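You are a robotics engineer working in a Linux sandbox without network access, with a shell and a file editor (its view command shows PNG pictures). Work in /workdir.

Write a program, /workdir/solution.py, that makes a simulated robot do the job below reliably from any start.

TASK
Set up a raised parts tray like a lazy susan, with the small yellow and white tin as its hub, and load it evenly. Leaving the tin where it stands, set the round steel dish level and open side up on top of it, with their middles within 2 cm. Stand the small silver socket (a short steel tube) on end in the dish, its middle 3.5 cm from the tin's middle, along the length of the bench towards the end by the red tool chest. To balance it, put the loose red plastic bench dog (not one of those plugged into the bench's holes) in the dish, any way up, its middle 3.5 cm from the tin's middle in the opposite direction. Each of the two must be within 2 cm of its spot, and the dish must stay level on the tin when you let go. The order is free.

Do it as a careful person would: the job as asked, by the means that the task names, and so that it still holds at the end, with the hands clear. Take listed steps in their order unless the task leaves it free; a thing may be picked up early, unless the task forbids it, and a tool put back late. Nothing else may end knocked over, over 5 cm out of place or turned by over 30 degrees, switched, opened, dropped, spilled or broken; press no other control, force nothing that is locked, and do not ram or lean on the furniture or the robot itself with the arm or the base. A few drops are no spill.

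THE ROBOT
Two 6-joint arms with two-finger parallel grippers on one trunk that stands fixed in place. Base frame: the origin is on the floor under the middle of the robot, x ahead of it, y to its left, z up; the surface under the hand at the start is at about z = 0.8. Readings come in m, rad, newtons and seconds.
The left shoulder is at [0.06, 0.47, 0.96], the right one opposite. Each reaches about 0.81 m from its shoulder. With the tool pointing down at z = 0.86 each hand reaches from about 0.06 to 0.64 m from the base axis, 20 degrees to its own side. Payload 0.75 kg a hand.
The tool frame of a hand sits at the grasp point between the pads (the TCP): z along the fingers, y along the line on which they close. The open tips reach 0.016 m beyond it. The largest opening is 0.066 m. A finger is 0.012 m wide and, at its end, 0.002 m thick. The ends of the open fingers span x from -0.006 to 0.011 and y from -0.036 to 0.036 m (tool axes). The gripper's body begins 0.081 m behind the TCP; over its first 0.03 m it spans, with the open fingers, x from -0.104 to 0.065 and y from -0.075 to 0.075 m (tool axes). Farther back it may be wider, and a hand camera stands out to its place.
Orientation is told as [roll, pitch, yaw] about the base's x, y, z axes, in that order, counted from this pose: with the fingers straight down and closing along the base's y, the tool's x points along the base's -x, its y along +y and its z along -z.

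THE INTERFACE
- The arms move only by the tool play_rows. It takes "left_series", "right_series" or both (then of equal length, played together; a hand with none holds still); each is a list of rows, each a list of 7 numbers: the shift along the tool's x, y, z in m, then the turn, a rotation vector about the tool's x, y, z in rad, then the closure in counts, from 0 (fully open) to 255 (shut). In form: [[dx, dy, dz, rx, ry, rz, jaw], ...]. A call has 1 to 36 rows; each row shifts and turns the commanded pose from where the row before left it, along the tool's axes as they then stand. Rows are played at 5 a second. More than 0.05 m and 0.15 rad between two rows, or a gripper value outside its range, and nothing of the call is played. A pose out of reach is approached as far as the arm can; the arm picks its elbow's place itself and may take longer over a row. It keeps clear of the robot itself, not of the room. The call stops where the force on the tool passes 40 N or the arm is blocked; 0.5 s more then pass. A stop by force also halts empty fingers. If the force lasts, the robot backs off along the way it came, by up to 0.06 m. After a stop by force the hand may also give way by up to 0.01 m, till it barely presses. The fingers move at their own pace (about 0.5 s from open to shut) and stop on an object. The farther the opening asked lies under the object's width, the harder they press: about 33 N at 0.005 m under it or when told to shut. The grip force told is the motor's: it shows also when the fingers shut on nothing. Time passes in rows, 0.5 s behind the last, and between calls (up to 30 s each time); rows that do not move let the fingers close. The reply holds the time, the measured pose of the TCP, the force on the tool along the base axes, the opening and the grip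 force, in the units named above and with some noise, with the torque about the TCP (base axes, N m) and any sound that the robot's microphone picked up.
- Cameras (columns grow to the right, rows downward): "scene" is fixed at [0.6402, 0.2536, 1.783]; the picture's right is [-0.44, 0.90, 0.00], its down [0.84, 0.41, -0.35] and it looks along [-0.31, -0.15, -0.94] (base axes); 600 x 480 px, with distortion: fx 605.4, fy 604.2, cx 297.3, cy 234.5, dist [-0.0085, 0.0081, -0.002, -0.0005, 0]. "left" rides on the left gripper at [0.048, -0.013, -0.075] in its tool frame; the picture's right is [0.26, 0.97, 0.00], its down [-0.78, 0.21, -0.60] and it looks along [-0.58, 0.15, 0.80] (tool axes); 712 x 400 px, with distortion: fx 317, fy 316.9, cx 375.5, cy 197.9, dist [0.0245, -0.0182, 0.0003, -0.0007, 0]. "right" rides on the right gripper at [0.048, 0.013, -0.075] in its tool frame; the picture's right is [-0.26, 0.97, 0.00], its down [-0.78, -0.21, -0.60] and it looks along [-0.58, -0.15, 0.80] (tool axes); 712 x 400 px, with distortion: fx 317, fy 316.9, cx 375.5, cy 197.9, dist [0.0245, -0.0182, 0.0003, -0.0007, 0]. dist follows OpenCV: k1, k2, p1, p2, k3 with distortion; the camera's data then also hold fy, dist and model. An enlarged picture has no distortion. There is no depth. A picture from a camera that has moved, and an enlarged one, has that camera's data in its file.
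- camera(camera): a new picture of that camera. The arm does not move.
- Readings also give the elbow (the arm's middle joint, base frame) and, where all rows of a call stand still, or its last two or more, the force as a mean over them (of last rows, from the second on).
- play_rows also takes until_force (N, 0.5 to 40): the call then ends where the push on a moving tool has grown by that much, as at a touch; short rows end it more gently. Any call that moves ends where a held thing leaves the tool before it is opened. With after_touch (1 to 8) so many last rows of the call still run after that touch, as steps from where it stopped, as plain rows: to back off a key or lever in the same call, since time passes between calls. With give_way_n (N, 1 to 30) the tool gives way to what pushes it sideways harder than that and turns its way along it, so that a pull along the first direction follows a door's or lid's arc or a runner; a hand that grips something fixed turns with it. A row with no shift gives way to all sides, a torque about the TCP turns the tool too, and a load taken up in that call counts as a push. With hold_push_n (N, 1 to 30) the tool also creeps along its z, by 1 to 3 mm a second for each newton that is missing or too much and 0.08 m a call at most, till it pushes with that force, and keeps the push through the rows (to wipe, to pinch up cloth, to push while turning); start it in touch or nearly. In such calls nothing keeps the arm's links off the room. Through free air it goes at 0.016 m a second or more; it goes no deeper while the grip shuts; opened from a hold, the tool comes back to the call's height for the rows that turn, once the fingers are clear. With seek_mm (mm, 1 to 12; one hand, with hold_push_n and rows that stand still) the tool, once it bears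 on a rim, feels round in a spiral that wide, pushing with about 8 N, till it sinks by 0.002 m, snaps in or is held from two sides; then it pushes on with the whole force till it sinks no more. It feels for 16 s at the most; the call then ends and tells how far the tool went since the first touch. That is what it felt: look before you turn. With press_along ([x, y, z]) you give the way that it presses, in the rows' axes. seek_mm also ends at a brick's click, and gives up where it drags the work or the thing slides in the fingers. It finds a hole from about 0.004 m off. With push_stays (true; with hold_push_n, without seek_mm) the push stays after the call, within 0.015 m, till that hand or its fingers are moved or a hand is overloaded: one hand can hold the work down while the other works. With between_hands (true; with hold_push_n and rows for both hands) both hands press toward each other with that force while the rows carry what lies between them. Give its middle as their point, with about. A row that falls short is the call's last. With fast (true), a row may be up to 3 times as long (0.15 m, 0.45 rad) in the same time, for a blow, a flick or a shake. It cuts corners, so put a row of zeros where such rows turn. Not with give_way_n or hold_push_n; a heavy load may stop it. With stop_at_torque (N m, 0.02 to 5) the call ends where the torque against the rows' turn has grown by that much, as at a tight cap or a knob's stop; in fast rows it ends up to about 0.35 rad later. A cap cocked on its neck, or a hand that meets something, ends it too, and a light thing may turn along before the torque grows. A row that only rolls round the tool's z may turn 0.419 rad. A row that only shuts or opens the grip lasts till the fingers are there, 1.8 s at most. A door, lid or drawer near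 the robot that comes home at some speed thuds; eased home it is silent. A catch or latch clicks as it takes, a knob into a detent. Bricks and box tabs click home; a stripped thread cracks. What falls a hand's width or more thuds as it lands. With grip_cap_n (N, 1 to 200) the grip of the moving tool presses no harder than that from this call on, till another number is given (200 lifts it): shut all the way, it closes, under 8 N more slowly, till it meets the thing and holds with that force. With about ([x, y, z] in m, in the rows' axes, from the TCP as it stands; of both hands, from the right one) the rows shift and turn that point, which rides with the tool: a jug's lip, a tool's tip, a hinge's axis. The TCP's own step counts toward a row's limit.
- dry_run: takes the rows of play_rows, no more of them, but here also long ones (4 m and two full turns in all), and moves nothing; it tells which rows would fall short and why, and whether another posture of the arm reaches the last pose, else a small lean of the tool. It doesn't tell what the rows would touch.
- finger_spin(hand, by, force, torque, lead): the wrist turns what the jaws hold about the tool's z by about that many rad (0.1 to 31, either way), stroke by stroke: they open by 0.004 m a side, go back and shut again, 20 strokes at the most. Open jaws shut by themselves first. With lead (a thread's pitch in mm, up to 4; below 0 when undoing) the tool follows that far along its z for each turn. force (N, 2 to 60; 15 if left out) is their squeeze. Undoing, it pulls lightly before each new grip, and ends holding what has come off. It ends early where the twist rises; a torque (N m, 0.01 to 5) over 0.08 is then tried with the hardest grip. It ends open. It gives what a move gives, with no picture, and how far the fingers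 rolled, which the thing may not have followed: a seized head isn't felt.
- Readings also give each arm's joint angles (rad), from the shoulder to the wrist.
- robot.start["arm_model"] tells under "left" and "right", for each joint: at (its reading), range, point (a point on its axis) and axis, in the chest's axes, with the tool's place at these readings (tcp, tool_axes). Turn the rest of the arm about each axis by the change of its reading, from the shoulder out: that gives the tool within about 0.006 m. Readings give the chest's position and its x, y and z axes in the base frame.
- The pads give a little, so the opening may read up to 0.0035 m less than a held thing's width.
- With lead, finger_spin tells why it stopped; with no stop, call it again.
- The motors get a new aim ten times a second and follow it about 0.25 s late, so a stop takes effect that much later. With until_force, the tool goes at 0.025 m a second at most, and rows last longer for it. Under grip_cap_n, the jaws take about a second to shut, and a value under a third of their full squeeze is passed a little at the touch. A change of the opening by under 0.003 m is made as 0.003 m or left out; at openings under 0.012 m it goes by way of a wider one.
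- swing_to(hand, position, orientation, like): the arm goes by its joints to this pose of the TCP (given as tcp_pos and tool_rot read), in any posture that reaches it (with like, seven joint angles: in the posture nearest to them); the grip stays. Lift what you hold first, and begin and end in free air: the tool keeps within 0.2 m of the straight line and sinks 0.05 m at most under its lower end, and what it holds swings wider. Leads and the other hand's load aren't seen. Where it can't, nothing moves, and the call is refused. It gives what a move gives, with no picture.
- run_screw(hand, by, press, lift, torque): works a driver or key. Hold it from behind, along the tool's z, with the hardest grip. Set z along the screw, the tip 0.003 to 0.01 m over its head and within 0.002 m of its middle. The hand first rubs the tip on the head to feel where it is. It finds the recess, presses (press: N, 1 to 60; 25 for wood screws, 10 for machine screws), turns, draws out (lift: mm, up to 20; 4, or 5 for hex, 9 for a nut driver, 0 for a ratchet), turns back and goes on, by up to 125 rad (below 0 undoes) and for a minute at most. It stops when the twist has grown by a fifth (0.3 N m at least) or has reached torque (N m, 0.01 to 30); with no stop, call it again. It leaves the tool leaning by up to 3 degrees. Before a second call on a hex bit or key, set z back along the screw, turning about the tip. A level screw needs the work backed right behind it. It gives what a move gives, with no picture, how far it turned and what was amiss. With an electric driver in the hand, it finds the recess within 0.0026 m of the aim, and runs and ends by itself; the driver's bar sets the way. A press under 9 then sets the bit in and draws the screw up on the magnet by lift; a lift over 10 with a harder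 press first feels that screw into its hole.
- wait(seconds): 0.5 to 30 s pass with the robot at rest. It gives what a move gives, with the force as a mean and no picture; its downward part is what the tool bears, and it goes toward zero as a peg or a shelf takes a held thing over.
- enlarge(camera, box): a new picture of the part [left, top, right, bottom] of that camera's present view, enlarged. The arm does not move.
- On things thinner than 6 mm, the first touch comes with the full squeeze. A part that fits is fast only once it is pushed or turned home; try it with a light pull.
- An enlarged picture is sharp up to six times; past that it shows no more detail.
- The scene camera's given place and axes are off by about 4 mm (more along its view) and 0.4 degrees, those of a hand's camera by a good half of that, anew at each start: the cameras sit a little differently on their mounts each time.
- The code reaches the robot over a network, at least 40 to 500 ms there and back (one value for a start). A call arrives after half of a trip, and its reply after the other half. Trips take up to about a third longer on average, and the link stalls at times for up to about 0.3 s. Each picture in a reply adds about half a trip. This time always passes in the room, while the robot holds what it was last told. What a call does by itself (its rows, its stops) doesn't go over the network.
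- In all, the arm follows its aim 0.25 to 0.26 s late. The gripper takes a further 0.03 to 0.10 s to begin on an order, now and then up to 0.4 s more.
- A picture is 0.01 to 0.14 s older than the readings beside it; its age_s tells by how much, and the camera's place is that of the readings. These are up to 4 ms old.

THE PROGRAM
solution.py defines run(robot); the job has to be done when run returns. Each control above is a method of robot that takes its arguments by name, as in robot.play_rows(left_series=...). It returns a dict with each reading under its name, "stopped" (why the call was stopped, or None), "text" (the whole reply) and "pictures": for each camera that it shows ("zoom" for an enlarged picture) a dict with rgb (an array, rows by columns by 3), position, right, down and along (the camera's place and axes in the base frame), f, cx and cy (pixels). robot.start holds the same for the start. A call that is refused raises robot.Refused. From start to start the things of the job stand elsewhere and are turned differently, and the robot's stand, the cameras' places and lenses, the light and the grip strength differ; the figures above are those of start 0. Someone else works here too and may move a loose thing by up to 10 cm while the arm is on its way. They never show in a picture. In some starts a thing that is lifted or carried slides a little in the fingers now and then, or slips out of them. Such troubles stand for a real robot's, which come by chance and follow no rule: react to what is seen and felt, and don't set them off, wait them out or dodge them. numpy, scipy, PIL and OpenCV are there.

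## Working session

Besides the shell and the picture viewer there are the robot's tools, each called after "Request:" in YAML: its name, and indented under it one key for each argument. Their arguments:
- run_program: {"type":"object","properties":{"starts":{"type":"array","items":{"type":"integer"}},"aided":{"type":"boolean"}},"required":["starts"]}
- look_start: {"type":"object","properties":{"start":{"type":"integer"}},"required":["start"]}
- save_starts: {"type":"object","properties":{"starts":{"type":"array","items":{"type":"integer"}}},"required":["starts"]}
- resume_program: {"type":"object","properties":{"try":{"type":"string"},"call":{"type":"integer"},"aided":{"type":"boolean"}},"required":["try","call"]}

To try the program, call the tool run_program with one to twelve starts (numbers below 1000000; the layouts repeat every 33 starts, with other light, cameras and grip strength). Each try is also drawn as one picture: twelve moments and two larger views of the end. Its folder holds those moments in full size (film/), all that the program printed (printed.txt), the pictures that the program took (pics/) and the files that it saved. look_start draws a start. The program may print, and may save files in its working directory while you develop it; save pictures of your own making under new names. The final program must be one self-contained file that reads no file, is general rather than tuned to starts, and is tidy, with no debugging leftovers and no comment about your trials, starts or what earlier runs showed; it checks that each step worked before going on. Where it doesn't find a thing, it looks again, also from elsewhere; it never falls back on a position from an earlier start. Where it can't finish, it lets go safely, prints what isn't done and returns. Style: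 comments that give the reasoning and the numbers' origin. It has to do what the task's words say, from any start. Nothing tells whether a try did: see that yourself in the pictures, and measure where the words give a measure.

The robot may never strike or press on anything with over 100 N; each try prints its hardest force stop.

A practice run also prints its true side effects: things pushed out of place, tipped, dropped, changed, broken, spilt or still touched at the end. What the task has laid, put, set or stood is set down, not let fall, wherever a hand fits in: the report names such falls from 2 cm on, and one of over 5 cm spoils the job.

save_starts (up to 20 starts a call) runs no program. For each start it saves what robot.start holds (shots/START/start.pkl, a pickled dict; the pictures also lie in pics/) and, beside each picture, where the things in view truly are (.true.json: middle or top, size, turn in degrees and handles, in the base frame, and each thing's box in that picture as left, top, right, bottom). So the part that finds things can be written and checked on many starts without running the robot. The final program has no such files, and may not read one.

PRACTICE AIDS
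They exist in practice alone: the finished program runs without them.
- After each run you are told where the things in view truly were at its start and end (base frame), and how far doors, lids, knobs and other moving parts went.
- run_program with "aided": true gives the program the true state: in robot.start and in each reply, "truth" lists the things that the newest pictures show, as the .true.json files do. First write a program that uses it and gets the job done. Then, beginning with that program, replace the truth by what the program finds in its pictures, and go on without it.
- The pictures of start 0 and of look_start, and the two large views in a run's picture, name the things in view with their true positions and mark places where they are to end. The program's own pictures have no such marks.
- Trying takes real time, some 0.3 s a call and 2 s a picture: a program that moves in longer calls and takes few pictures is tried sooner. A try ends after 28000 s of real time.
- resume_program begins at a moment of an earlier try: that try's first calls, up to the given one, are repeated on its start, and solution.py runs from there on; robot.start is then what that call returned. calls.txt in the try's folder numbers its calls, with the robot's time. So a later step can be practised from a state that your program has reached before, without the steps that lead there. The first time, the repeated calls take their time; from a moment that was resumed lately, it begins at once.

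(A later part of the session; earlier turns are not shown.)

View /workdir/view/scenes_0.png

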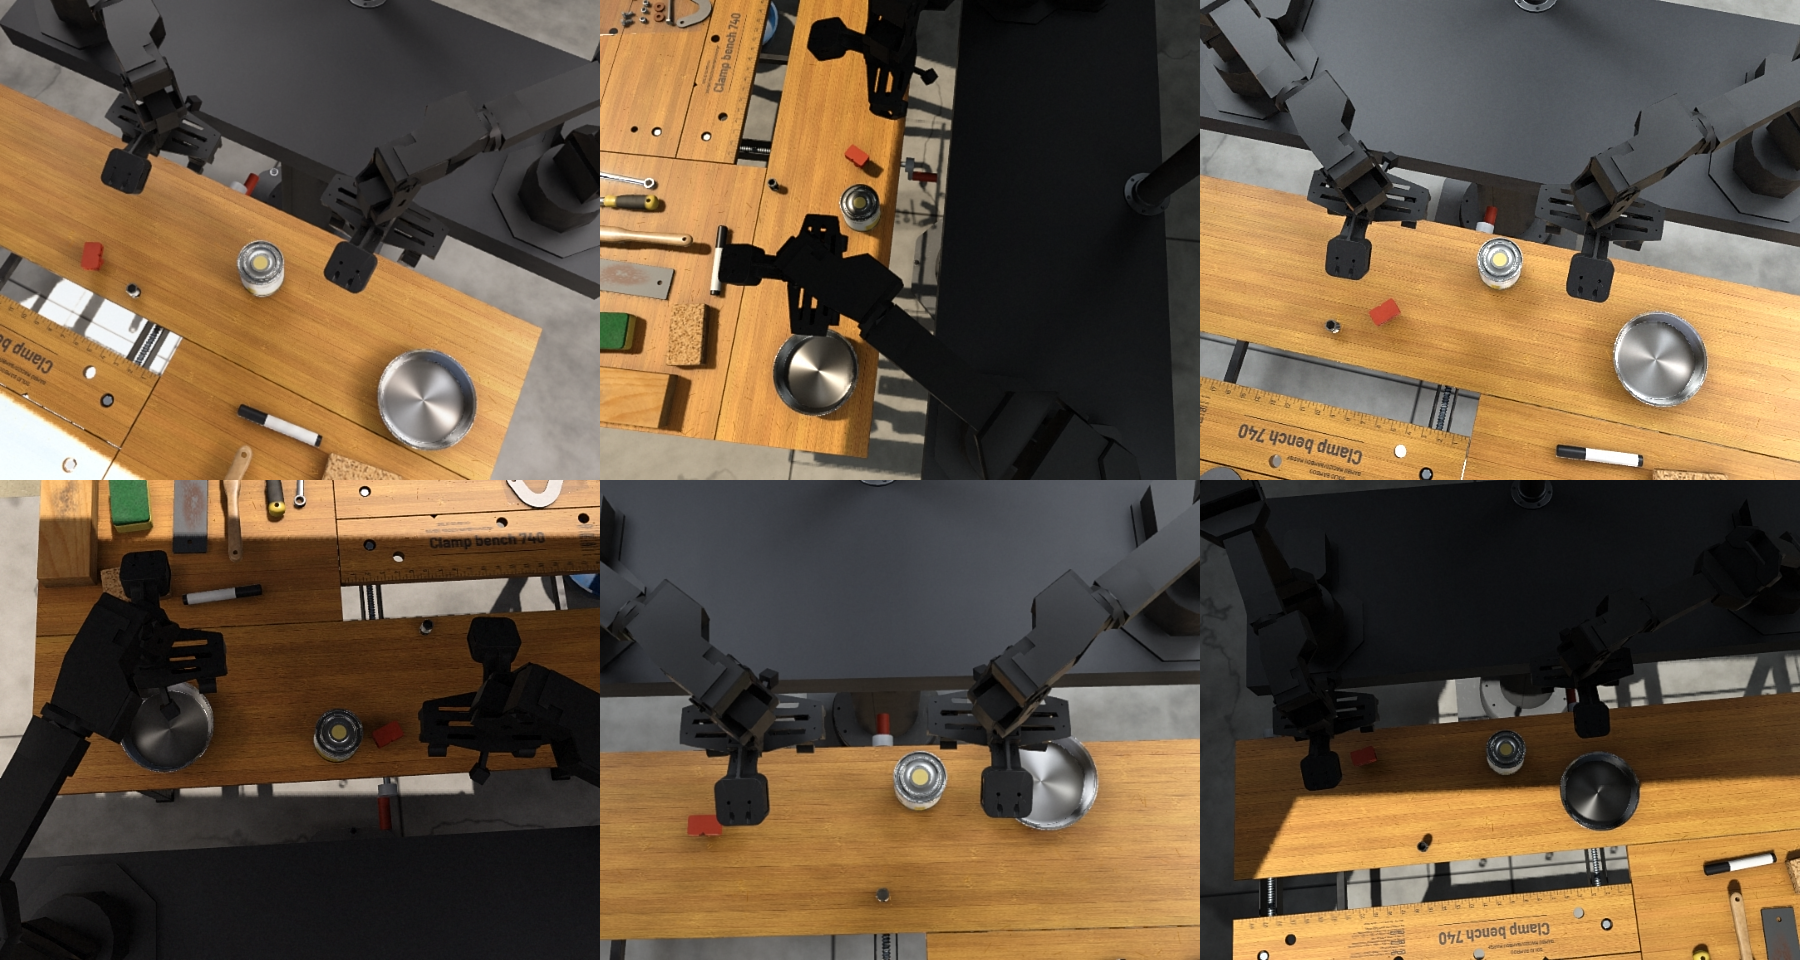

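View /workdir/view/scenes_6.png

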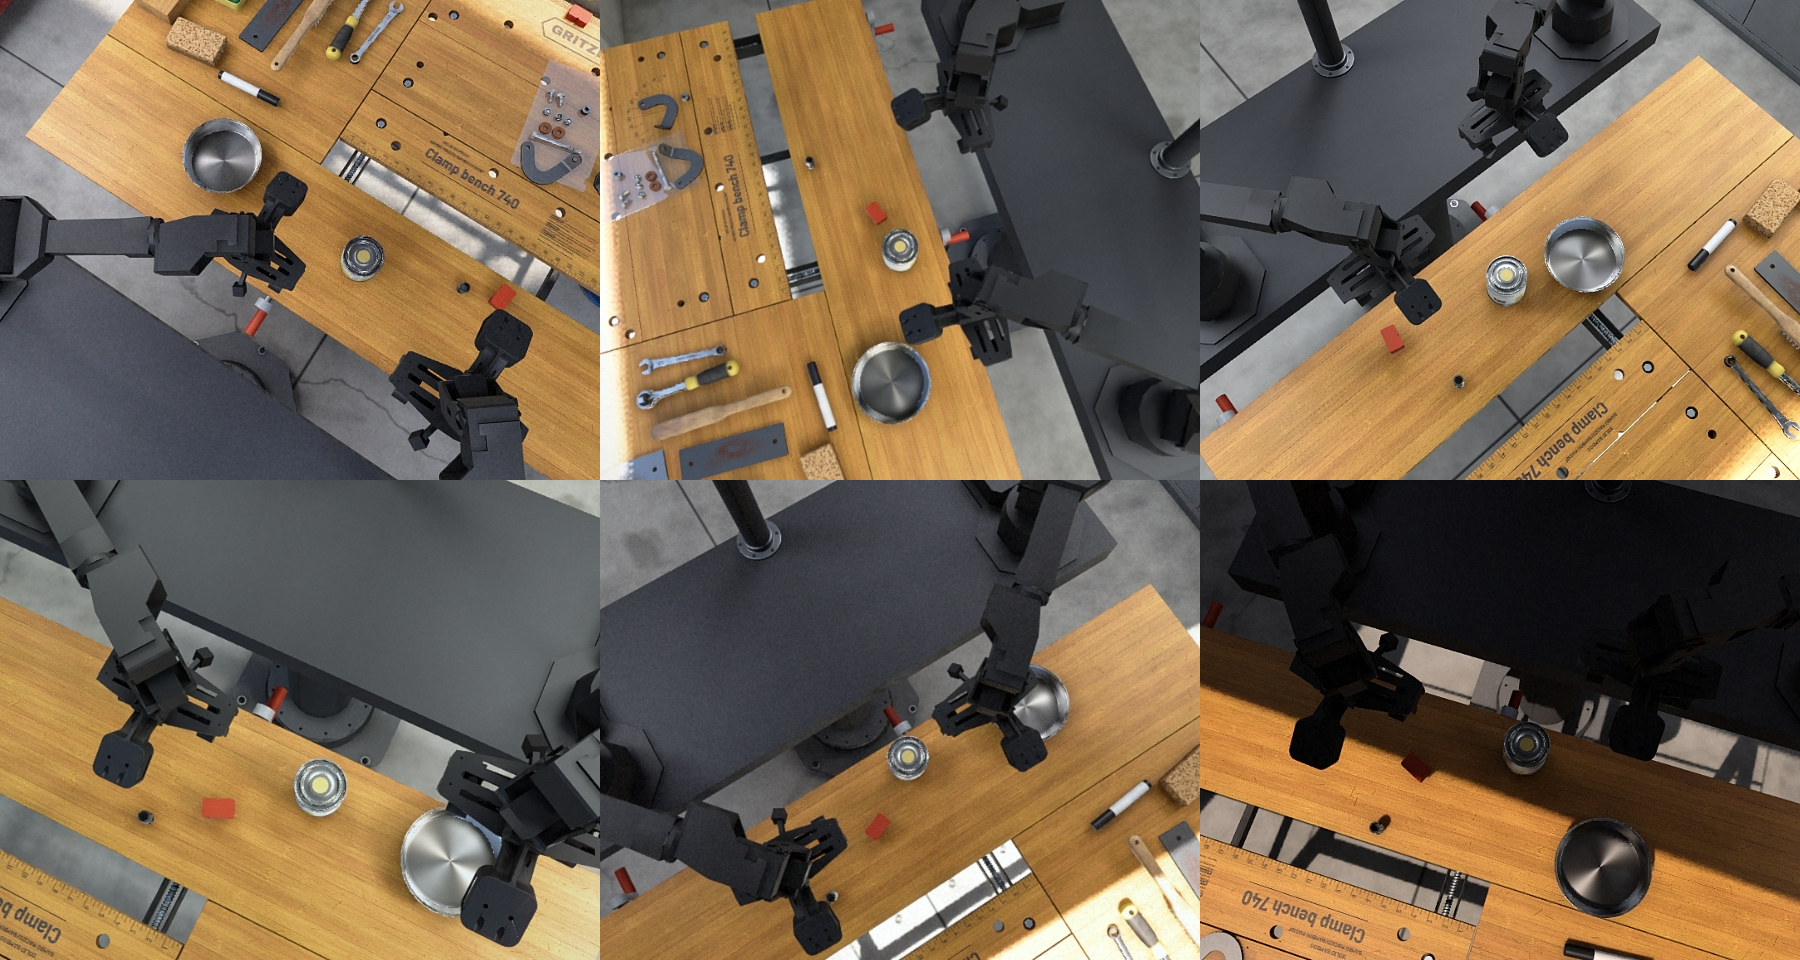

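View /workdir/view/scenes_12.png

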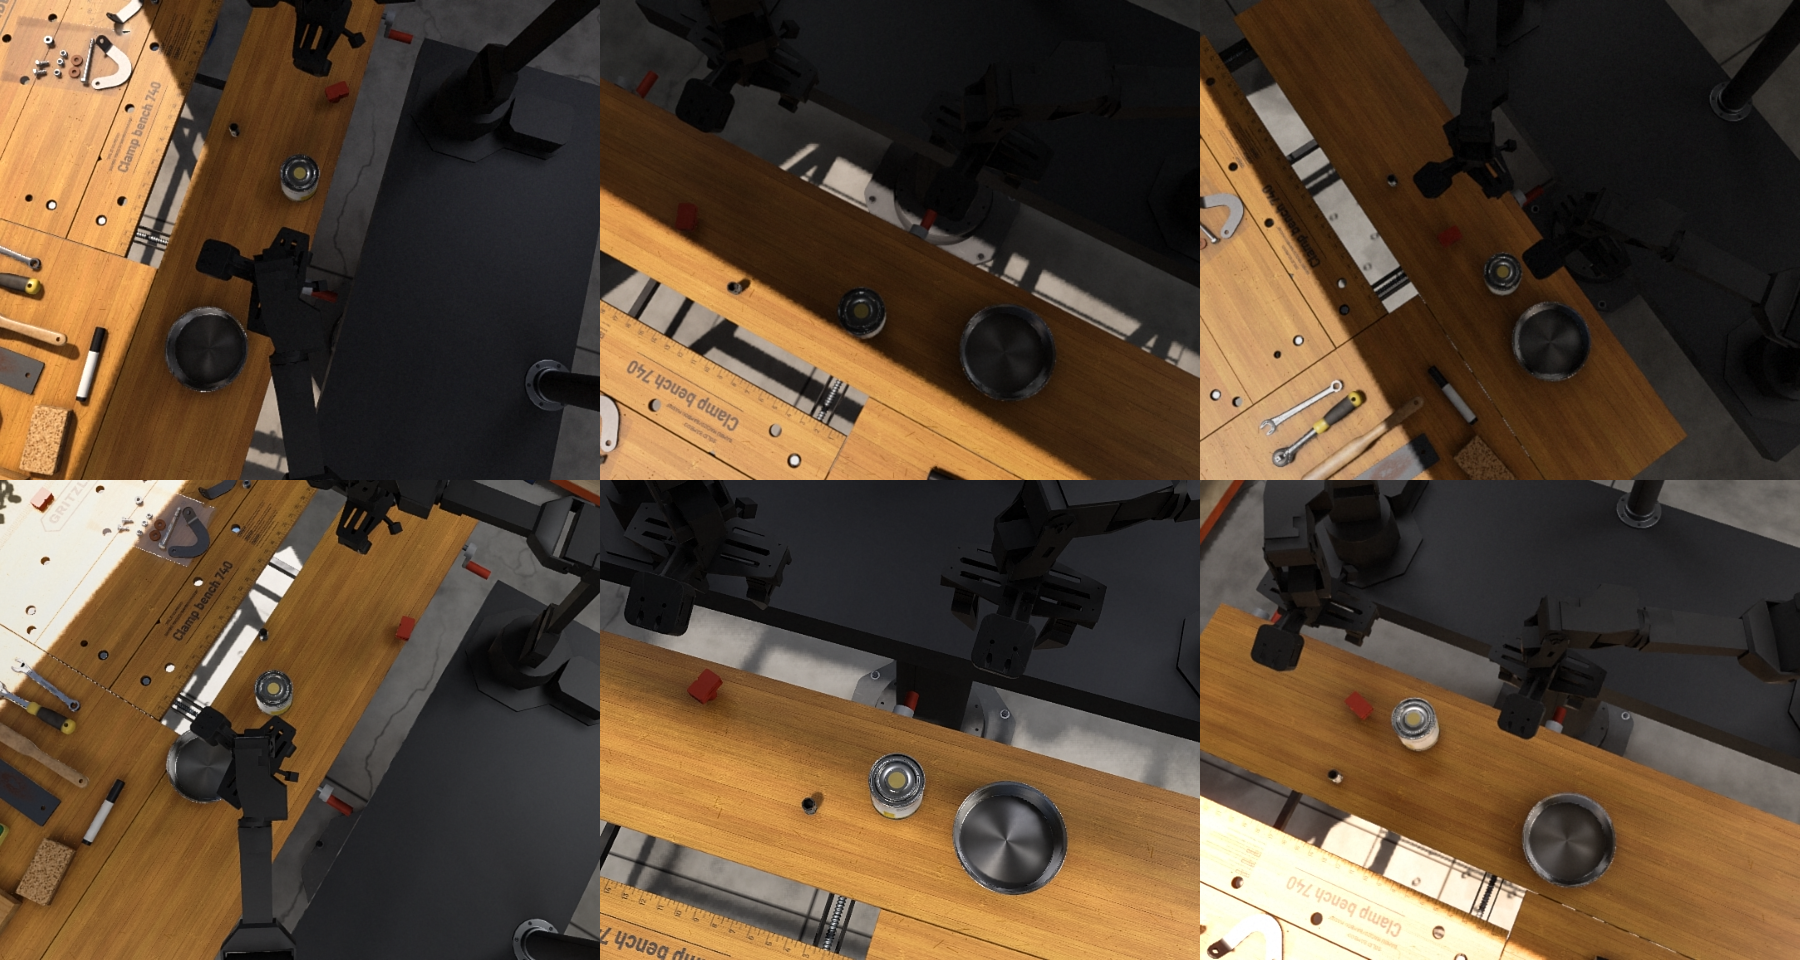

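```bash
cd /workdir && python3 -c "
from PIL import Image
ids=[1,5,6,12,13,17]
im=Image.new('RGB',(712*2,400*3))
for j,i in enumerate(ids):
    c='left' if j%2==0 else 'right'
    im.paste(Image.open(f'shots/{i}/pics/000_{c}.png'),((j%2)*712,(j//2)*400))
im.save('view/hands.png')
"
python3 -c "
import json,numpy as np
L=np.array([.06,.47]);R=np.array([.06,-.47])
for i in range(20):
    T={}
    for c in ['scene','left','right']:
        for t in json.load(open(f'shots/{i}/pics/000_{c}.true.json'))['things']:
            T.setdefault(t['name'],np.array(t['centre'][:2]))
    tin=T['small wax polish tin'];s=''
    for n,p,g in [('dish',T['steel parts dish'],tin),('sock',T['thirteen millimetre socket'],tin+[0,.035]),('dog',T['bench dog'],tin-[0,.035])]:
        s+=f' | {n} L {np.linalg.norm(p-L):.2f}>{np.linalg.norm(g-L):.2f} R {np.linalg.norm(p-R):.2f}>{np.linalg.norm(g-R):.2f}'
    print(f'{i:2d}',s)
"

```

```text
 0  | dish L 0.42>0.52 R 0.96>0.64 | sock L 0.73>0.49 R 0.59>0.67 | dog L 0.79>0.55 R 0.52>0.61
 1  | dish L 0.33>0.47 R 0.92>0.62 | sock L 0.63>0.45 R 0.69>0.65 | dog L 0.58>0.50 R 0.54>0.59
 2  | dish L 0.40>0.51 R 0.88>0.58 | sock L 0.80>0.48 R 0.50>0.61 | dog L 0.71>0.54 R 0.52>0.55
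 3  | dish L 0.33>0.48 R 0.88>0.62 | sock L 0.72>0.45 R 0.60>0.65 | dog L 0.54>0.51 R 0.55>0.59
 4  | dish L 0.37>0.50 R 0.75>0.59 | sock L 0.64>0.47 R 0.64>0.62 | dog L 0.80>0.53 R 0.40>0.56
 5  | dish L 0.56>0.65 R 0.65>0.47 | sock L 0.88>0.62 R 0.49>0.49 | dog L 0.89>0.68 R 0.29>0.44
 6  | dish L 0.51>0.71 R 0.81>0.54 | sock L 0.90>0.68 R 0.50>0.57 | dog L 0.97>0.74 R 0.50>0.52
 7  | dish L 0.49>0.57 R 0.87>0.62 | sock L 0.86>0.54 R 0.55>0.65 | dog L 0.66>0.60 R 0.56>0.59
 8  | dish L 0.55>0.62 R 0.69>0.55 | sock L 0.82>0.59 R 0.49>0.57 | dog L 0.80>0.65 R 0.36>0.52
 9  | dish L 0.32>0.44 R 0.86>0.67 | sock L 0.69>0.41 R 0.58>0.70 | dog L 0.58>0.46 R 0.61>0.63
10  | dish L 0.36>0.52 R 0.79>0.55 | sock L 0.80>0.49 R 0.47>0.59 | dog L 0.65>0.55 R 0.51>0.52
11  | dish L 0.51>0.54 R 0.76>0.54 | sock L 0.81>0.51 R 0.54>0.57 | dog L 0.72>0.57 R 0.47>0.51
12  | dish L 0.49>0.76 R 0.68>0.36 | sock L 0.89>0.73 R 0.46>0.38 | dog L 0.94>0.79 R 0.26>0.34
13  | dish L 0.43>0.61 R 0.83>0.66 | sock L 0.80>0.58 R 0.57>0.69 | dog L 0.88>0.63 R 0.45>0.64
14  | dish L 0.43>0.55 R 0.73>0.60 | sock L 0.84>0.52 R 0.45>0.62 | dog L 0.68>0.58 R 0.53>0.57
15  | dish L 0.61>0.73 R 0.65>0.50 | sock L 0.86>0.70 R 0.52>0.52 | dog L 0.91>0.76 R 0.24>0.47
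16  | dish L 0.45>0.55 R 0.75>0.60 | sock L 0.67>0.52 R 0.55>0.63 | dog L 0.79>0.58 R 0.33>0.57
17  | dish L 0.54>0.75 R 0.68>0.40 | sock L 0.90>0.72 R 0.46>0.42 | dog L 0.86>0.79 R 0.34>0.37
18  | dish L 0.48>0.61 R 0.67>0.48 | sock L 0.92>0.58 R 0.47>0.50 | dog L 0.88>0.64 R 0.28>0.45
19  | dish L 0.39>0.46 R 1.03>0.73 | sock L 0.58>0.44 R 0.72>0.76 | dog L 0.61>0.48 R 0.53>0.70
```

View /workdir/view/hands.png

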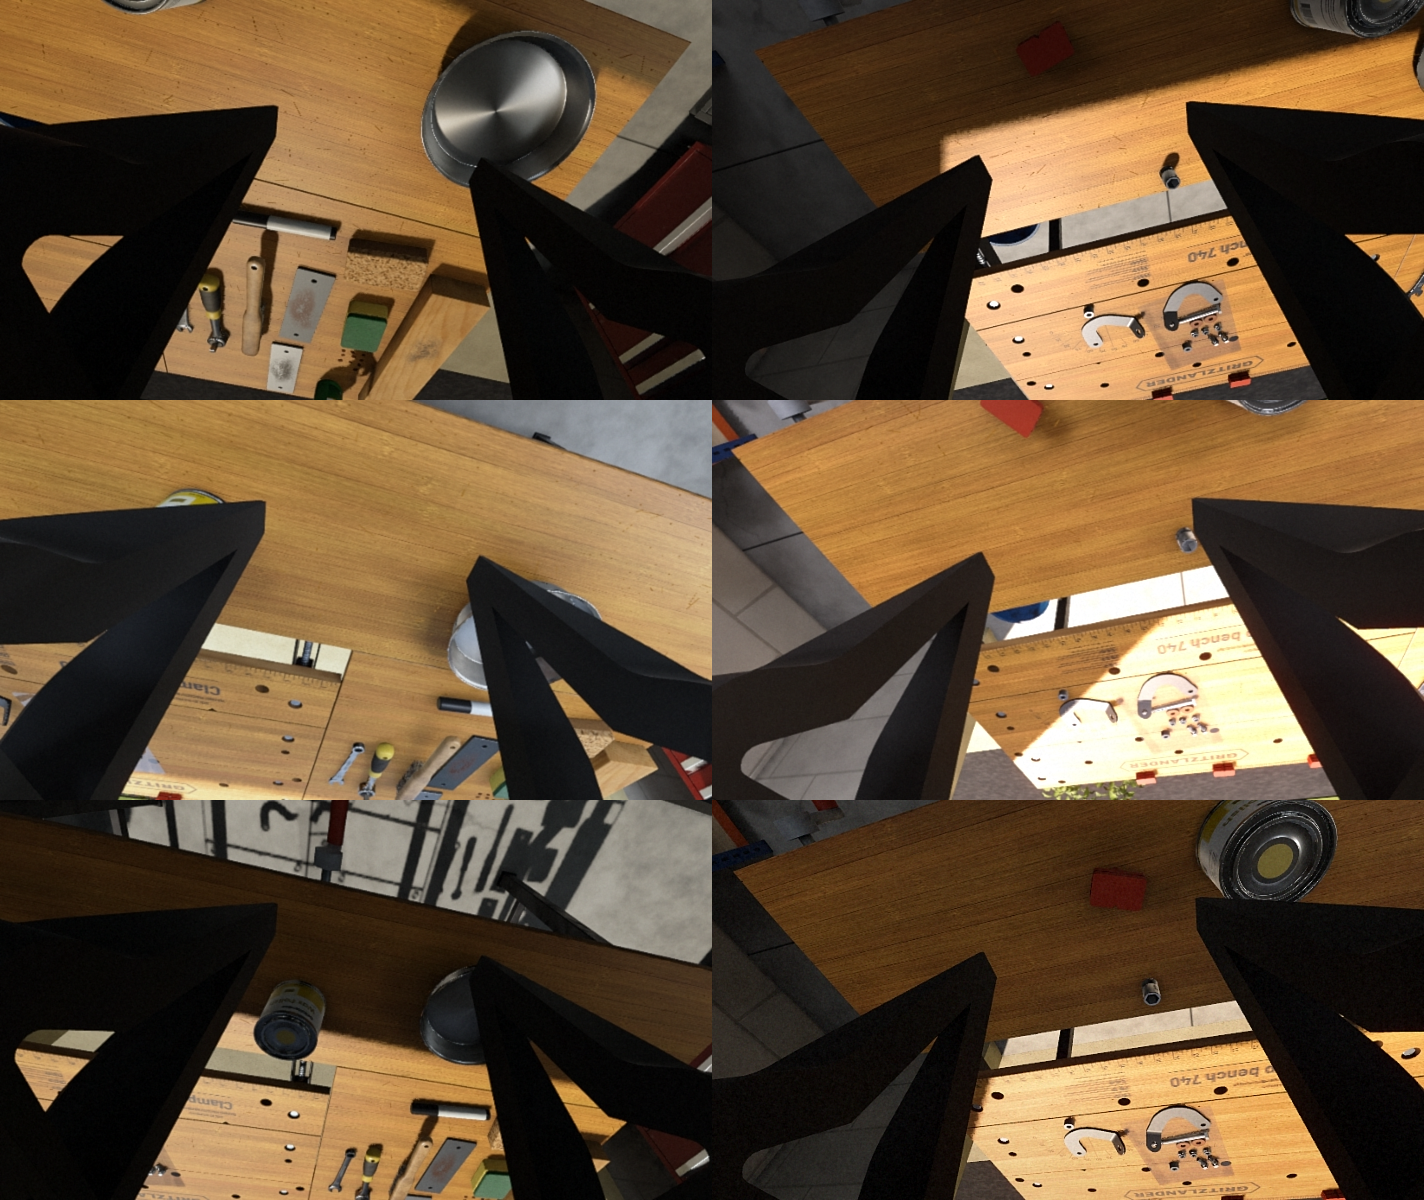

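```bash
cd /workdir && cat > solution.py <<'EOF'
import numpy as np, os, sys, time, pickle
from scipy.spatial.transform import Rotation as Rot
R0=np.diag([-1.,1,-1])
def pose(r,h):
    return np.array(r[h+'_tcp_pos']), Rot.from_euler('xyz',r[h+'_tool_rot']).as_matrix()@R0
def show(tag,r,h):
    print(tag,'t',r['time'],r[h+'_tcp_pos'],r[h+'_tool_rot'],'F',r[h+'_wrist_force'],'w',r[h+'_width'],r['stopped'],list(r.get('pictures',{})))
def run(robot):
    print(os.getcwd(), sys.path, os.path.exists('/workdir/shots'), [m for m in dir(robot) if not m.startswith('_')])
    s=robot.start
    print(s['truth'])
    for name,box in [('dish',[368,340,488,460]),('tin',[211,218,311,318]),('sock',[73,230,173,310])]:
        r=robot.enlarge(camera='scene',box=box)
        print(r.keys()); print(r['text'])
        print({k:(v if k!='rgb' else v.shape) for k,v in r['pictures']['zoom'].items()})
    z=[0,0,0,0,0,0,0]
    for i in range(4):
        r=robot.play_rows(right_series=[z]); show('zero',r,'right')
    print(r['text'])
    for i in range(5):
        r=robot.play_rows(right_series=[[-0.002,0,0,0,0,0,0]]); show('2mm',r,'right')
    r=robot.play_rows(right_series=[[-0.03,0,0,0,0,0,0]]*4); show('120mm',r,'right')
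    r=robot.wait(seconds=1); show('wait',r,'right')
    r=robot.play_rows(right_series=[[0,0,0.025,0,0,0,0]]*4); show('down100',r,'right')
    r=robot.wait(seconds=1); show('wait',r,'right')
    for i in range(6):
        r=robot.play_rows(right_series=[[0,0,0.002,0,0,0,0]]); show('down2',r,'right')
    for i in range(8):
        r=robot.play_rows(right_series=[[0,0,-0.002,0,0,0,0]]); show('up2',r,'right')
    r=robot.camera(camera='right')
    print(r['text']); print({k:(v if k!='rgb' else v.shape) for k,v in r['pictures']['right'].items()})
    r=robot.dry_run(right_series=[[-0.3,0,0,0,0,0,0]])
    print(r)
    r=robot.enlarge(camera='right',box=[256,50,496,250])
    print({k:(v if k!='rgb' else v.shape) for k,v in r['pictures']['zoom'].items()})
EOF
```

```text
(no output)
```

Request:
run_program:
  starts: [0]
  aided: true

```text
start 0: the program ran to its end; ended at 36 s after 33 calls; force stops 0; side effects: none; picture: runs/002_start0/film.png
truly, at the start (base frame, m): steel parts dish middle [0.469, 0.394, 0.821], turned -66.0 degrees; small wax polish tin middle [0.395, 0.075, 0.836], turned -90.0 degrees; thirteen millimetre socket middle [0.515, -0.101, 0.814], turned -36.0 degrees; bench dog middle [0.497, -0.186, 0.82], turned -156.0 degrees; left vice crank middle [0.353, -0.051, 0.739], turned to 0.0 degrees (shut -144.0, open 4680.0); marker pen middle [0.6, 0.216, 0.809], turned 5.0 degrees; marker cap middle [0.605, 0.165, 0.81], turned 5.0 degrees; sanding block middle [0.625, 0.355, 0.815], turned -82.0 degrees
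truly, at the end (base frame, m): steel parts dish middle [0.469, 0.394, 0.821], turned -66.0 degrees; small wax polish tin middle [0.395, 0.075, 0.836], turned -90.0 degrees; thirteen millimetre socket middle [0.515, -0.101, 0.814], turned -36.0 degrees; bench dog middle [0.497, -0.186, 0.82], turned -156.0 degrees; left vice crank middle [0.353, -0.051, 0.739], turned to 0.0 degrees (shut -144.0, open 4680.0); marker cap middle [0.605, 0.165, 0.81], turned 5.0 degrees; marker pen middle [0.6, 0.216, 0.809], turned 5.0 degrees; sanding block middle [0.625, 0.355, 0.815], turned -82.0 degrees; vice jaw middle [0.676, -0.367, 0.789], slid to 0.0 (shut -0.002, open 0.065); thirteen millimetre spanner middle [0.85, 0.062, 0.804], turned -4.0 degrees; left seat bracket middle [0.781, -0.363, 0.816], turned -90.0 degrees
truly, parts that move: left vice crank turns from -144 (shut) to 4680 (open) degrees: 0 at the start, 0 to 0 on the way, 0 at the end; vice jaw slides from -2 (shut) to 65 (open) mm: 0 at the start, 0 to 0 on the way, 0 at the end
), 'f': 317.0, 'cx': 375.5, 'cy': 197.9, 'fy': 316.9, 'dist': array([ 0.0245, -0.0182,  0.0003, -0.0007,  0.    ]), 'model': 'radial', 'age_s': 0.035, 'rgb': (400, 712, 3)}
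{'stopped': None, 'text': 'right hand would fall short: row 1 (row 1: the arm is stretched; short by 0.254 m and 0.0 rad; no clear posture reaches the last pose from here)', 'right hand would fall short': 'row 1 (row 1: the arm is stretched; short by 0.254 m and 0.0 rad; no clear posture reaches the last pose from here)', 'truth': [{'name': 'steel parts dish', 'centre': [0.469, 0.394, 0.821], 'size': [0.15, 0.146, 0.042], 'yaw': -66.0, 'tilt': 0, 'foot_top_z': [0.8, 0.842]}, {'name': 'small wax polish tin', 'centre': [0.395, 0.075, 0.836], 'size': [0.074, 0.074, 0.072], 'yaw': -90.0, 'tilt': 0, 'foot_top_z': [0.8, 0.872]}, {'name': 'thirteen millimetre socket', 'centre': [0.515, -0.101, 0.814], 'size': [0.019, 0.018, 0.028], 'yaw': -36.0, 'tilt': 0, 'foot_top_z': [0.8, 0.828]}, {'name': 'bench dog', 'centre': [0.497, -0.186, 0.82], 'size': [0.044, 0.027, 0.041], 'yaw': -156.0, 'tilt': 0, 'foot_top_z': [0.8, 0.841]}, {'name': 'left vice crank', 'centre': [0.353, -0.051, 0.739], 'handles': [[0.219, -0.051, 0.698]], 'moves': 'turns', 'axis': [-1.0, 0.0, 0.0], 'pivot': [0.286, -0.051, 0.754], 'now': 0.0, 'shut_open': [-144.0, 4680.0]}, {'name': 'marker cap', 'centre': [0.605, 0.165, 0.81], 'size': [0.02, 0.019, 0.045], 'yaw': 5.0, 'tilt': 90, 'foot_top_z': [0.8, 0.82]}, {'name': 'marker pen', 'centre': [0.6, 0.216, 0.809], 'size': [0.018, 0.018, 0.122], 'yaw': 5.0, 'tilt': 90, 'foot_top_z': [0.8, 0.819]}, {'name': 'sanding block', 'centre': [0.625, 0.355, 0.815], 'size': [0.11, 0.062, 0.03], 'yaw': -82.0, 'tilt': 0, 'foot_top_z': [0.8, 0.83]}, {'name': 'vice jaw', 'centre': [0.676, -0.367, 0.789], 'moves': 'slides', 'axis': [-1.0, 0.0, 0.0], 'now': 0.0, 'shut_open': [-0.002, 0.065]}, {'name': 'thirteen millimetre spanner', 'centre': [0.85, 0.062, 0.804], 'size': [0.174, 0.03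, 0.009], 'yaw': -4.0, 'tilt': 1, 'foot_top_z': [0.798, 0.809], 'handles': [[0.851, 0.061, 0.804]]}, {'name': 'left seat bracket', 'centre': [0.781, -0.363, 0.816], 'size': [0.111, 0.083, 0.032], 'yaw': -90.0, 'tilt': 0, 'foot_top_z': [0.8, 0.832]}], 'pictures': {}}
{'position': array([ 0.4085, -0.0732,  0.9648]), 'right': array([ 0.2551,  0.9663, -0.0339]), 'down': array([ 0.7927, -0.189 ,  0.5795]), 'along': array([ 0.5537, -0.1747, -0.8143]), 'f': 632.0, 'cx': 354.7, 'cy': 293.8, 'age_s': 0.032, 'rgb': (398, 712, 3)}
```

```bash
cd /workdir && ls runs/002_start0 runs/002_start0/pics | head -60; cut -c1-330 runs/002_start0/printed.txt; head -8 runs/002_start0/calls.txt
```

```text
runs/002_start0:
calls.txt
film
film.png
pics
printed.txt
solution.py

runs/002_start0/pics:
000_left.json
000_left.png
000_right.json
000_right.png
000_scene.json
000_scene.png
001_zoom.json
001_zoom.png
002_zoom.json
002_zoom.png
003_zoom.json
003_zoom.png
037_right.json
037_right.png
039_zoom.json
039_zoom.png
[{'name': 'steel parts dish', 'centre': [0.469, 0.394, 0.821], 'size': [0.15, 0.146, 0.042], 'yaw': -66.0, 'tilt': 0, 'foot_top_z': [0.8, 0.842]}, {'name': 'small wax polish tin', 'centre': [0.395, 0.075, 0.836], 'size': [0.074, 0.074, 0.072], 'yaw': -90.0, 'tilt': 0, 'foot_top_z': [0.8, 0.872]}, {'name': 'thirteen millimetre so
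dict_keys(['stopped', 'text', '3.95 times; it has an f, cx and cy of its own', 'truth', 'pictures'])
3.95 times; it has an f, cx and cy of its own
{'position': array([0.6402, 0.2536, 1.783 ]), 'right': array([-0.4382,  0.8989,  0.    ]), 'down': array([ 0.8427,  0.4108, -0.3481]), 'along': array([-0.3129, -0.1525, -0.9375]), 'f': 2392.0, 'cx': -218.1, 'cy': -418.3, 'age_s': 0.086, 'rgb': (479, 600, 3)}
dict_keys(['stopped', 'text', '4.77 times; it has an f, cx and cy of its own', 'truth', 'pictures'])
4.77 times; it has an f, cx and cy of its own
{'position': array([0.6402, 0.2536, 1.783 ]), 'right': array([-0.4382,  0.8989,  0.    ]), 'down': array([ 0.8427,  0.4108, -0.3481]), 'along': array([-0.3129, -0.1525, -0.9375]), 'f': 2889.8, 'cx': 473.2, 'cy': 78.9, 'age_s': 0.053, 'rgb': (479, 600, 3)}
dict_keys(['stopped', 'text', '5.95 times; it has an f, cx and cy of its own', 'truth', 'pictures'])
5.95 times; it has an f, cx and cy of its own
{'position': array([0.6402, 0.2536, 1.783 ]), 'right': array([-0.4382,  0.8989,  0.    ]), 'down': array([ 0.8427,  0.4108, -0.3481]), 'along': array([-0.3129, -0.1525, -0.9375]), 'f': 3604.1, 'cx': 1338.2, 'cy': 26.6, 'age_s': 0.068, 'rgb': (479, 600, 3)}
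zero t 2.6 [0.3438, -0.0843, 0.9983] [-0.014, 0.008, 0.0] F [-5.3, -7.8, -4.8] w 0.0659 None []
zero t 3.8 [0.3439, -0.0842, 0.9984] [-0.012, 0.009, 0.0] F [-5.3, -6.4, -3.2] w 0.0659 None []
zero t 4.9 [0.3439, -0.0842, 0.9985] [-0.012, 0.009, 0.0] F [-4.5, -6.1, -3.4] w 0.0659 None []
zero t 6.0 [0.344, -0.0842, 0.9985] [-0.012, 0.009, 0.0] F [-4.3, -5.9, -2.0] w 0.0659 None []
time: 6.0
left_tcp_pos: [0.3466, 0.2347, 1.0307]
left_tool_rot: [0.009, 0.009, -0.002]
left_wrist_force: [2.4, -2.0, 1.7]
left_mean force: [2.75, -2.19, 2.1]
left_wrist_torque: [0.12, 0.21, 0.01]
left_width: 0.0659
left_finger_force: 0.1
left_joint angles: [0.688, 0.049, 0.0, 1.609, 0.0, 1.496, 0.686]
left_elbow: [0.1169, 0.423, 1.257]
right_tcp_pos: [0.344, -0.0842, 0.9985]
right_tool_rot: [-0.012, 0.009, 0.0]
right_wrist_force: [-4.3, -5.9, -2.0]
right_mean force: [-4.3, -5.49, -2.61]
right_wrist_torque: [0.25, -0.16, -0.02]
right_width: 0.0659
right_finger_force: 0.1
right_joint angles: [0.937, 0.443, 0.0, 1.152, 0.0, 1.562, 0.935]
right_elbow: [0.1681, -0.323, 1.205]
right joints allow a turn about the tool's z of: [2.094, -3.84]
chest position: [-0.0002, 0.0001, 0.96]
chest axes: [[1.0, 0.0, 0.0], [0.0, 1.0, 0.0], [0.0, 0.0, 1.0]]
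2mm t 7.1 [0.3436, -0.0842, 0.9986] [-0.014, 0.011, 0.0] F [-9.3, -10.5, -5.6] w 0.0659 None []
2mm t 8.1 [0.3451, -0.0845, 1.0004] [-0.012, 0.007, 0.0] F [-12.7, -15.1, -7.0] w 0.0659 None []
2mm t 9.2 [0.3472, -0.085, 1.002] [-0.01, 0.007, 0.002] F [-13.7, -15.9, -6.3] w 0.0659 None []
2mm t 10.4 [0.3499, -0.0843, 1.0026] [-0.007, 0.005, 0.002] F [-12.7, -16.7, -6.9] w 0.0659 None []
2mm t 11.5 [0.3521, -0.0845, 1.0023] [-0.007, 0.005, 0.002] F [-13.9, -17.0, -7.9] w 0.0659 None []
120mm t 13.2 [0.4572, -0.084, 1.0012] [-0.005, 0.005, 0.002] F [-9.8, -8.2, -2.4] w 0.0659 None []
wait t 15.1 [0.4574, -0.084, 1.0013] [-0.005, 0.005, 0.002] F [-7.8, -7.1, -1.3] w 0.0659 None []
down100 t 16.9 [0.4552, -0.0868, 0.8825] [-0.03, 0.031, 0.0] F [20.9, 21.3, 0.8] w 0.0659 None []
wait t 18.8 [0.4551, -0.087, 0.882] [-0.03, 0.03, 0.0] F [18.3, 19.4, -0.8] w 0.0659 None []
down2 t 19.9 [0.4554, -0.0868, 0.8821] [-0.028, 0.03, 0.0] F [13.9, 14.4, -0.1] w 0.0659 None []
down2 t 21.0 [0.4558, -0.0865, 0.8819] [-0.025, 0.026, 0.0] F [13.1, 12.4, -0.2] w 0.0659 None []
down2 t 22.1 [0.4561, -0.0864, 0.881] [-0.023, 0.025, 0.0] F [17.4, 16.8, 2.2] w 0.0659 None []
down2 t 23.1 [0.4565, -0.086, 0.8805] [-0.021, 0.023, 0.0] F [16.1, 15.4, 3.0] w 0.0659 None []
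down2 t 24.3 [0.4564, -0.086, 0.8783] [-0.019, 0.021, 0.0] F [15.9, 15.0, 2.0] w 0.0659 None []
down2 t 25.4 [0.4563, -0.0858, 0.8773] [-0.019, 0.019, 0.0] F [14.6, 14.7, 2.3] w 0.0659 None []
up2 t 26.4 [0.4561, -0.0858, 0.8772] [-0.019, 0.021, 0.0] F [11.4, 10.8, 0.4] w 0.0659 None []
up2 t 27.5 [0.456, -0.0862, 0.8774] [-0.021, 0.023, 0.0] F [5.9, 5.4, -3.1] w 0.0659 None []
up2 t 28.6 [0.4548, -0.0873, 0.8778] [-0.026, 0.028, 0.0] F [-6.2, -5.7, -5.5] w 0.0659 None []
up2 t 29.6 [0.4544, -0.0878, 0.8788] [-0.028, 0.03, 0.0] F [-6.8, -6.9, -6.9] w 0.0659 None []
up2 t 30.7 [0.4547, -0.0871, 0.8819] [-0.026, 0.028, 0.0] F [-8.1, -7.5, -5.6] w 0.0659 None []
up2 t 31.8 [0.4545, -0.0872, 0.8831] [-0.028, 0.029, 0.0] F [-6.5, -6.9, -7.2] w 0.0659 None []
up2 t 32.8 [0.4545, -0.0872, 0.8836] [-0.028, 0.029, 0.0] F [-4.4, -4.7, -6.0] w 0.0659 None []
up2 t 33.9 [0.4547, -0.087, 0.8871] [-0.028, 0.029, 0.0] F [-6.1, -5.7, -6.4] w 0.0659 None []
taken
{'position': array([ 0.4085, -0.0733,  0.9645]), 'right': array([ 0.2551,  0.9663, -0.0346]), 'down': array([ 0.7931, -0.1887,  0.5791]), 'along': array([ 0.5531, -0.1752, -0.8145]), 'f': 317.0, 'cx': 375.5, 'cy': 197.9, 'fy': 316.9, 'dist': array([ 0.0245, -0.0182,  0.0003, -0.0007,  0.    ]), 'model': 'radial', 'age_s': 0.035,
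{'stopped': None, 'text': 'right hand would fall short: row 1 (row 1: the arm is stretched; short by 0.254 m and 0.0 rad; no clear posture reaches the last pose from here)', 'right hand would fall short': 'row 1 (row 1: the arm is stretched; short by 0.254 m and 0.0 rad; no clear posture reaches the last pose from here)', 'truth
{'position': array([ 0.4085, -0.0732,  0.9648]), 'right': array([ 0.2551,  0.9663, -0.0339]), 'down': array([ 0.7927, -0.189 ,  0.5795]), 'along': array([ 0.5537, -0.1747, -0.8143]), 'f': 632.0, 'cx': 354.7, 'cy': 293.8, 'age_s': 0.032, 'rgb': (398, 712, 3)}
1 0.2 s enlarge
2 0.8 s enlarge
3 1.4 s enlarge
4 2.6 s play_rows
5 3.8 s play_rows
6 4.9 s play_rows
7 6.0 s play_rows
8 7.1 s play_rows
```

```bash
cd /workdir && python3 -c "
from PIL import Image
im=Image.new('RGB',(1800,880))
for j,n in enumerate(['001_zoom','002_zoom','003_zoom']):
    im.paste(Image.open(f'runs/002_start0/pics/{n}.png'),(j*600,0))
for j,n in enumerate(['037_right','039_zoom']):
    im.paste(Image.open(f'runs/002_start0/pics/{n}.png'),(j*712,480))
im.save('view/a.png')
"; head -1 runs/002_start0/printed.txt | rev | cut -c1-330 | rev
```

```text
bash: rev: command not found
bash: rev: command not found
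```

View /workdir/view/a.png

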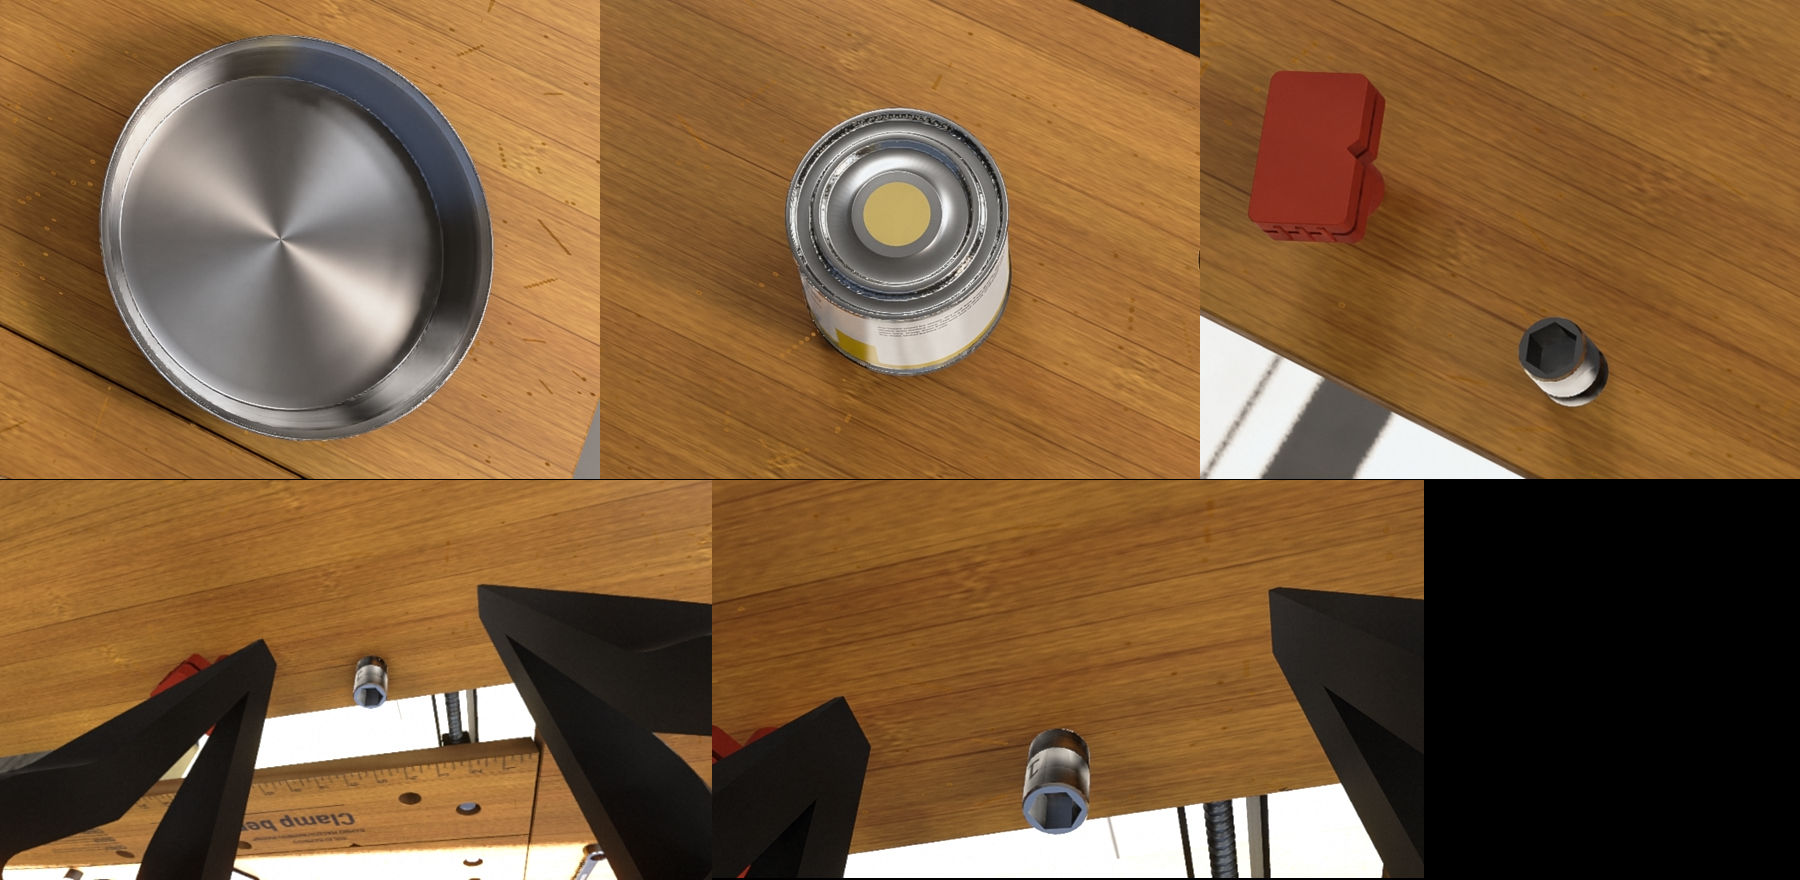

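```bash
mkdir -p /workdir/dev && cd /workdir && cat > dev/base.py <<'EOF'
import numpy as np, cv2, pickle, json
from scipy.spatial.transform import Rotation as Rot
DOWN=np.diag([-1.,1,-1])
SH={'left':np.array([.06,.47,.96]),'right':np.array([.06,-.47,.96])}
def rv(v): return Rot.from_rotvec(v).as_matrix()
def log(R): return Rot.from_matrix(R).as_rotvec()
def read_pose(r,h):
    return np.array(r[h+'_tcp_pos'],float), Rot.from_euler('xyz',r[h+'_tool_rot']).as_matrix()@DOWN
def attitude(yaw,tilt=0.,roll=0.):
    return rv([0,0,yaw])@rv([roll,0,0])@rv([0,-tilt,0])@DOWN
class Cam:
    def __init__(s,p):
        s.rgb=p.get('rgb'); s.p=np.array(p['position'],float)
        R=np.array([p['right'],p['down'],p['along']],float).T
        u,_,vt=np.linalg.svd(R); s.R=u@vt
        s.fx=p['f']; s.fy=p.get('fy',p['f']); s.cx=p['cx']; s.cy=p['cy']
        s.d=np.array(p.get('dist',np.zeros(5)),float)
    def project(s,P):
        q=(np.asarray(P)-s.p)@s.R
        z=np.maximum(q[...,2],1e-3); x=q[...,0]/z; y=q[...,1]/z
        r2=np.minimum(x*x+y*y,2.5); k1,k2,p1,p2,k3=s.d
        g=1+r2*(k1+r2*(k2+r2*k3))
        return np.stack([s.fx*(x*g+2*p1*x*y+p2*(r2+2*x*x))+s.cx, s.fy*(y*g+p1*(r2+2*y*y)+2*p2*x*y)+s.cy],-1)
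    def ray(s,uv):
        uv=np.asarray(uv,float)
        K=np.array([[s.fx,0,s.cx],[0,s.fy,s.cy],[0,0,1]])
        n=cv2.undistortPoints(uv.reshape(-1,1,2),K,s.d).reshape(uv.shape)
        return np.concatenate([n,np.ones(n.shape[:-1]+(1,))],-1)@s.R.T
    def on_plane(s,uv,z):
        d=s.ray(uv); return s.p+d*((z-s.p[2])/d[...,2:3])
class Dev:
    def __init__(s,robot):
        s.robot=robot; s.r=robot.start; s.jaw={'left':0,'right':0}; s.log=[]; s.truth={}
        s.take(robot.start)
    def take(s,r):
        if 'left_tcp_pos' in r: s.r=r
        for t in r.get('truth',[]): s.truth[t['name']]=t
        return r
    def pose(s,h): return read_pose(s.r,h)
    def rows(s,h,p,R,step=.03,turn=.12,start=None):
        p0,R0=start or s.pose(h)
        w=log(R0.T@R); n=max(1,int(np.ceil(max(np.linalg.norm(p-p0)/step,np.linalg.norm(w)/turn))))
        out=[]
        for i in range(n):
            Ri=R0@rv(w*i/n)
            out.append([*map(float,Ri.T@(p-p0)/n),*map(float,w/n),s.jaw[h]])
        return out
    def play(s,h,rows,**kw):
        for i in range(0,len(rows),36):
            r=s.take(s.robot.play_rows(**{h+'_series':rows[i:i+36]},**kw))
            if r['stopped']: print('STOP',r['stopped']); break
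        return r
    def move(s,h,p,R,fix=2,verbose=True,**kw):
        p=np.array(p,float)
        for i in range(1+fix):
            s.play(h,s.rows(h,p,R,**kw))
            q,Q=s.pose(h); e=q-p; a=log(Q@R.T)
            if verbose: print('  move',h,p.round(3),'err mm',(e*1e3).round(1),'deg',np.degrees(a).round(1),'F',s.r[h+'_wrist_force'])
            if np.linalg.norm(e)<.0015 and np.linalg.norm(a)<.02: break
    def grip(s,h,jaw,**kw):
        s.jaw[h]=jaw
        return s.play(h,[[0,0,0,0,0,0,jaw]],**kw)
    def shot(s,cam,tag,box=None):
        r=s.robot.enlarge(camera=cam,box=[int(b) for b in box]) if box is not None else s.robot.camera(camera=cam)
        s.take(r); p=r['pictures']['zoom' if box is not None else cam]
        s.log.append(dict(tag=tag,cam=cam,pic=p,r={k:v for k,v in s.r.items() if k not in('pictures','truth')},truth=dict(s.truth)))
        return Cam(p)
    def zoom_at(s,scene,P,k,tag):
        u,v=scene.project(P); w,h=300/k,240/k
        u=np.clip(u,w,600-w); v=np.clip(v,h,480-h)
        return s.shot('scene',tag,[u-w,v-h,u+w,v+h])
    def park(s,h):
        sg=1 if h=='left' else -1
        s.move(h,[.09,sg*.19,1.05],attitude(0),fix=0)
    def save(s): pickle.dump(s.log,open('log.pkl','wb'))
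NAMES=dict(dish='steel parts dish',tin='small wax polish tin',sock='thirteen millimetre socket',dog='bench dog')
def reach_tilt(h,p,lim=.585):
    for t in np.radians(np.arange(0,46,5)):
        d=np.hypot(*(p-SH[h])[:2])-.2*np.sin(t); z=p[2]+.2*np.cos(t)-.96
        if np.hypot(d,z)<lim: return t
    return None
def azimuth(h,p): return np.arctan2(p[1]-SH[h][1],p[0]-SH[h][0])
EOF
cat > solution.py <<'EOF'
import sys; sys.path.insert(0,'/workdir/dev')
from base import *
def run(robot):
    d=Dev(robot)
    d.park('left'); d.park('right')
    sc=d.shot('scene','scene')
    P={k:np.array(d.truth[n]['centre']) for k,n in NAMES.items()}
    for k in P:
        d.zoom_at(sc,P[k],2.5,'ref_'+k)
        d.zoom_at(sc,P[k],6 if k!='dish' else 4,'zoom_'+k)
    for h,ks in (('left',['dish','tin']),('right',['tin','dog','sock'])):
        for k in ks:
            p=P[k].copy(); p[2]=.96 if k=='tin' else .93
            t=reach_tilt(h,p)
            if t is None: continue
            R=attitude(azimuth(h,p),t)
            d.move(h,[p[0]-.02*np.cos(azimuth(h,p)),p[1]-.02*np.sin(azimuth(h,p)),.98],R,fix=0)
            d.move(h,p,R); d.shot(h,'hover_'+k)
            if k in('sock','dog','dish'):
                p[2]=.875; d.move(h,p,R); d.shot(h,'low_'+k)
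            d.move(h,[p[0]-.02*np.cos(azimuth(h,p)),p[1]-.02*np.sin(azimuth(h,p)),.98],R,fix=0)
        d.park(h)
    d.shot('scene','end')
    d.save()
EOF
```

```text
(no output)
```

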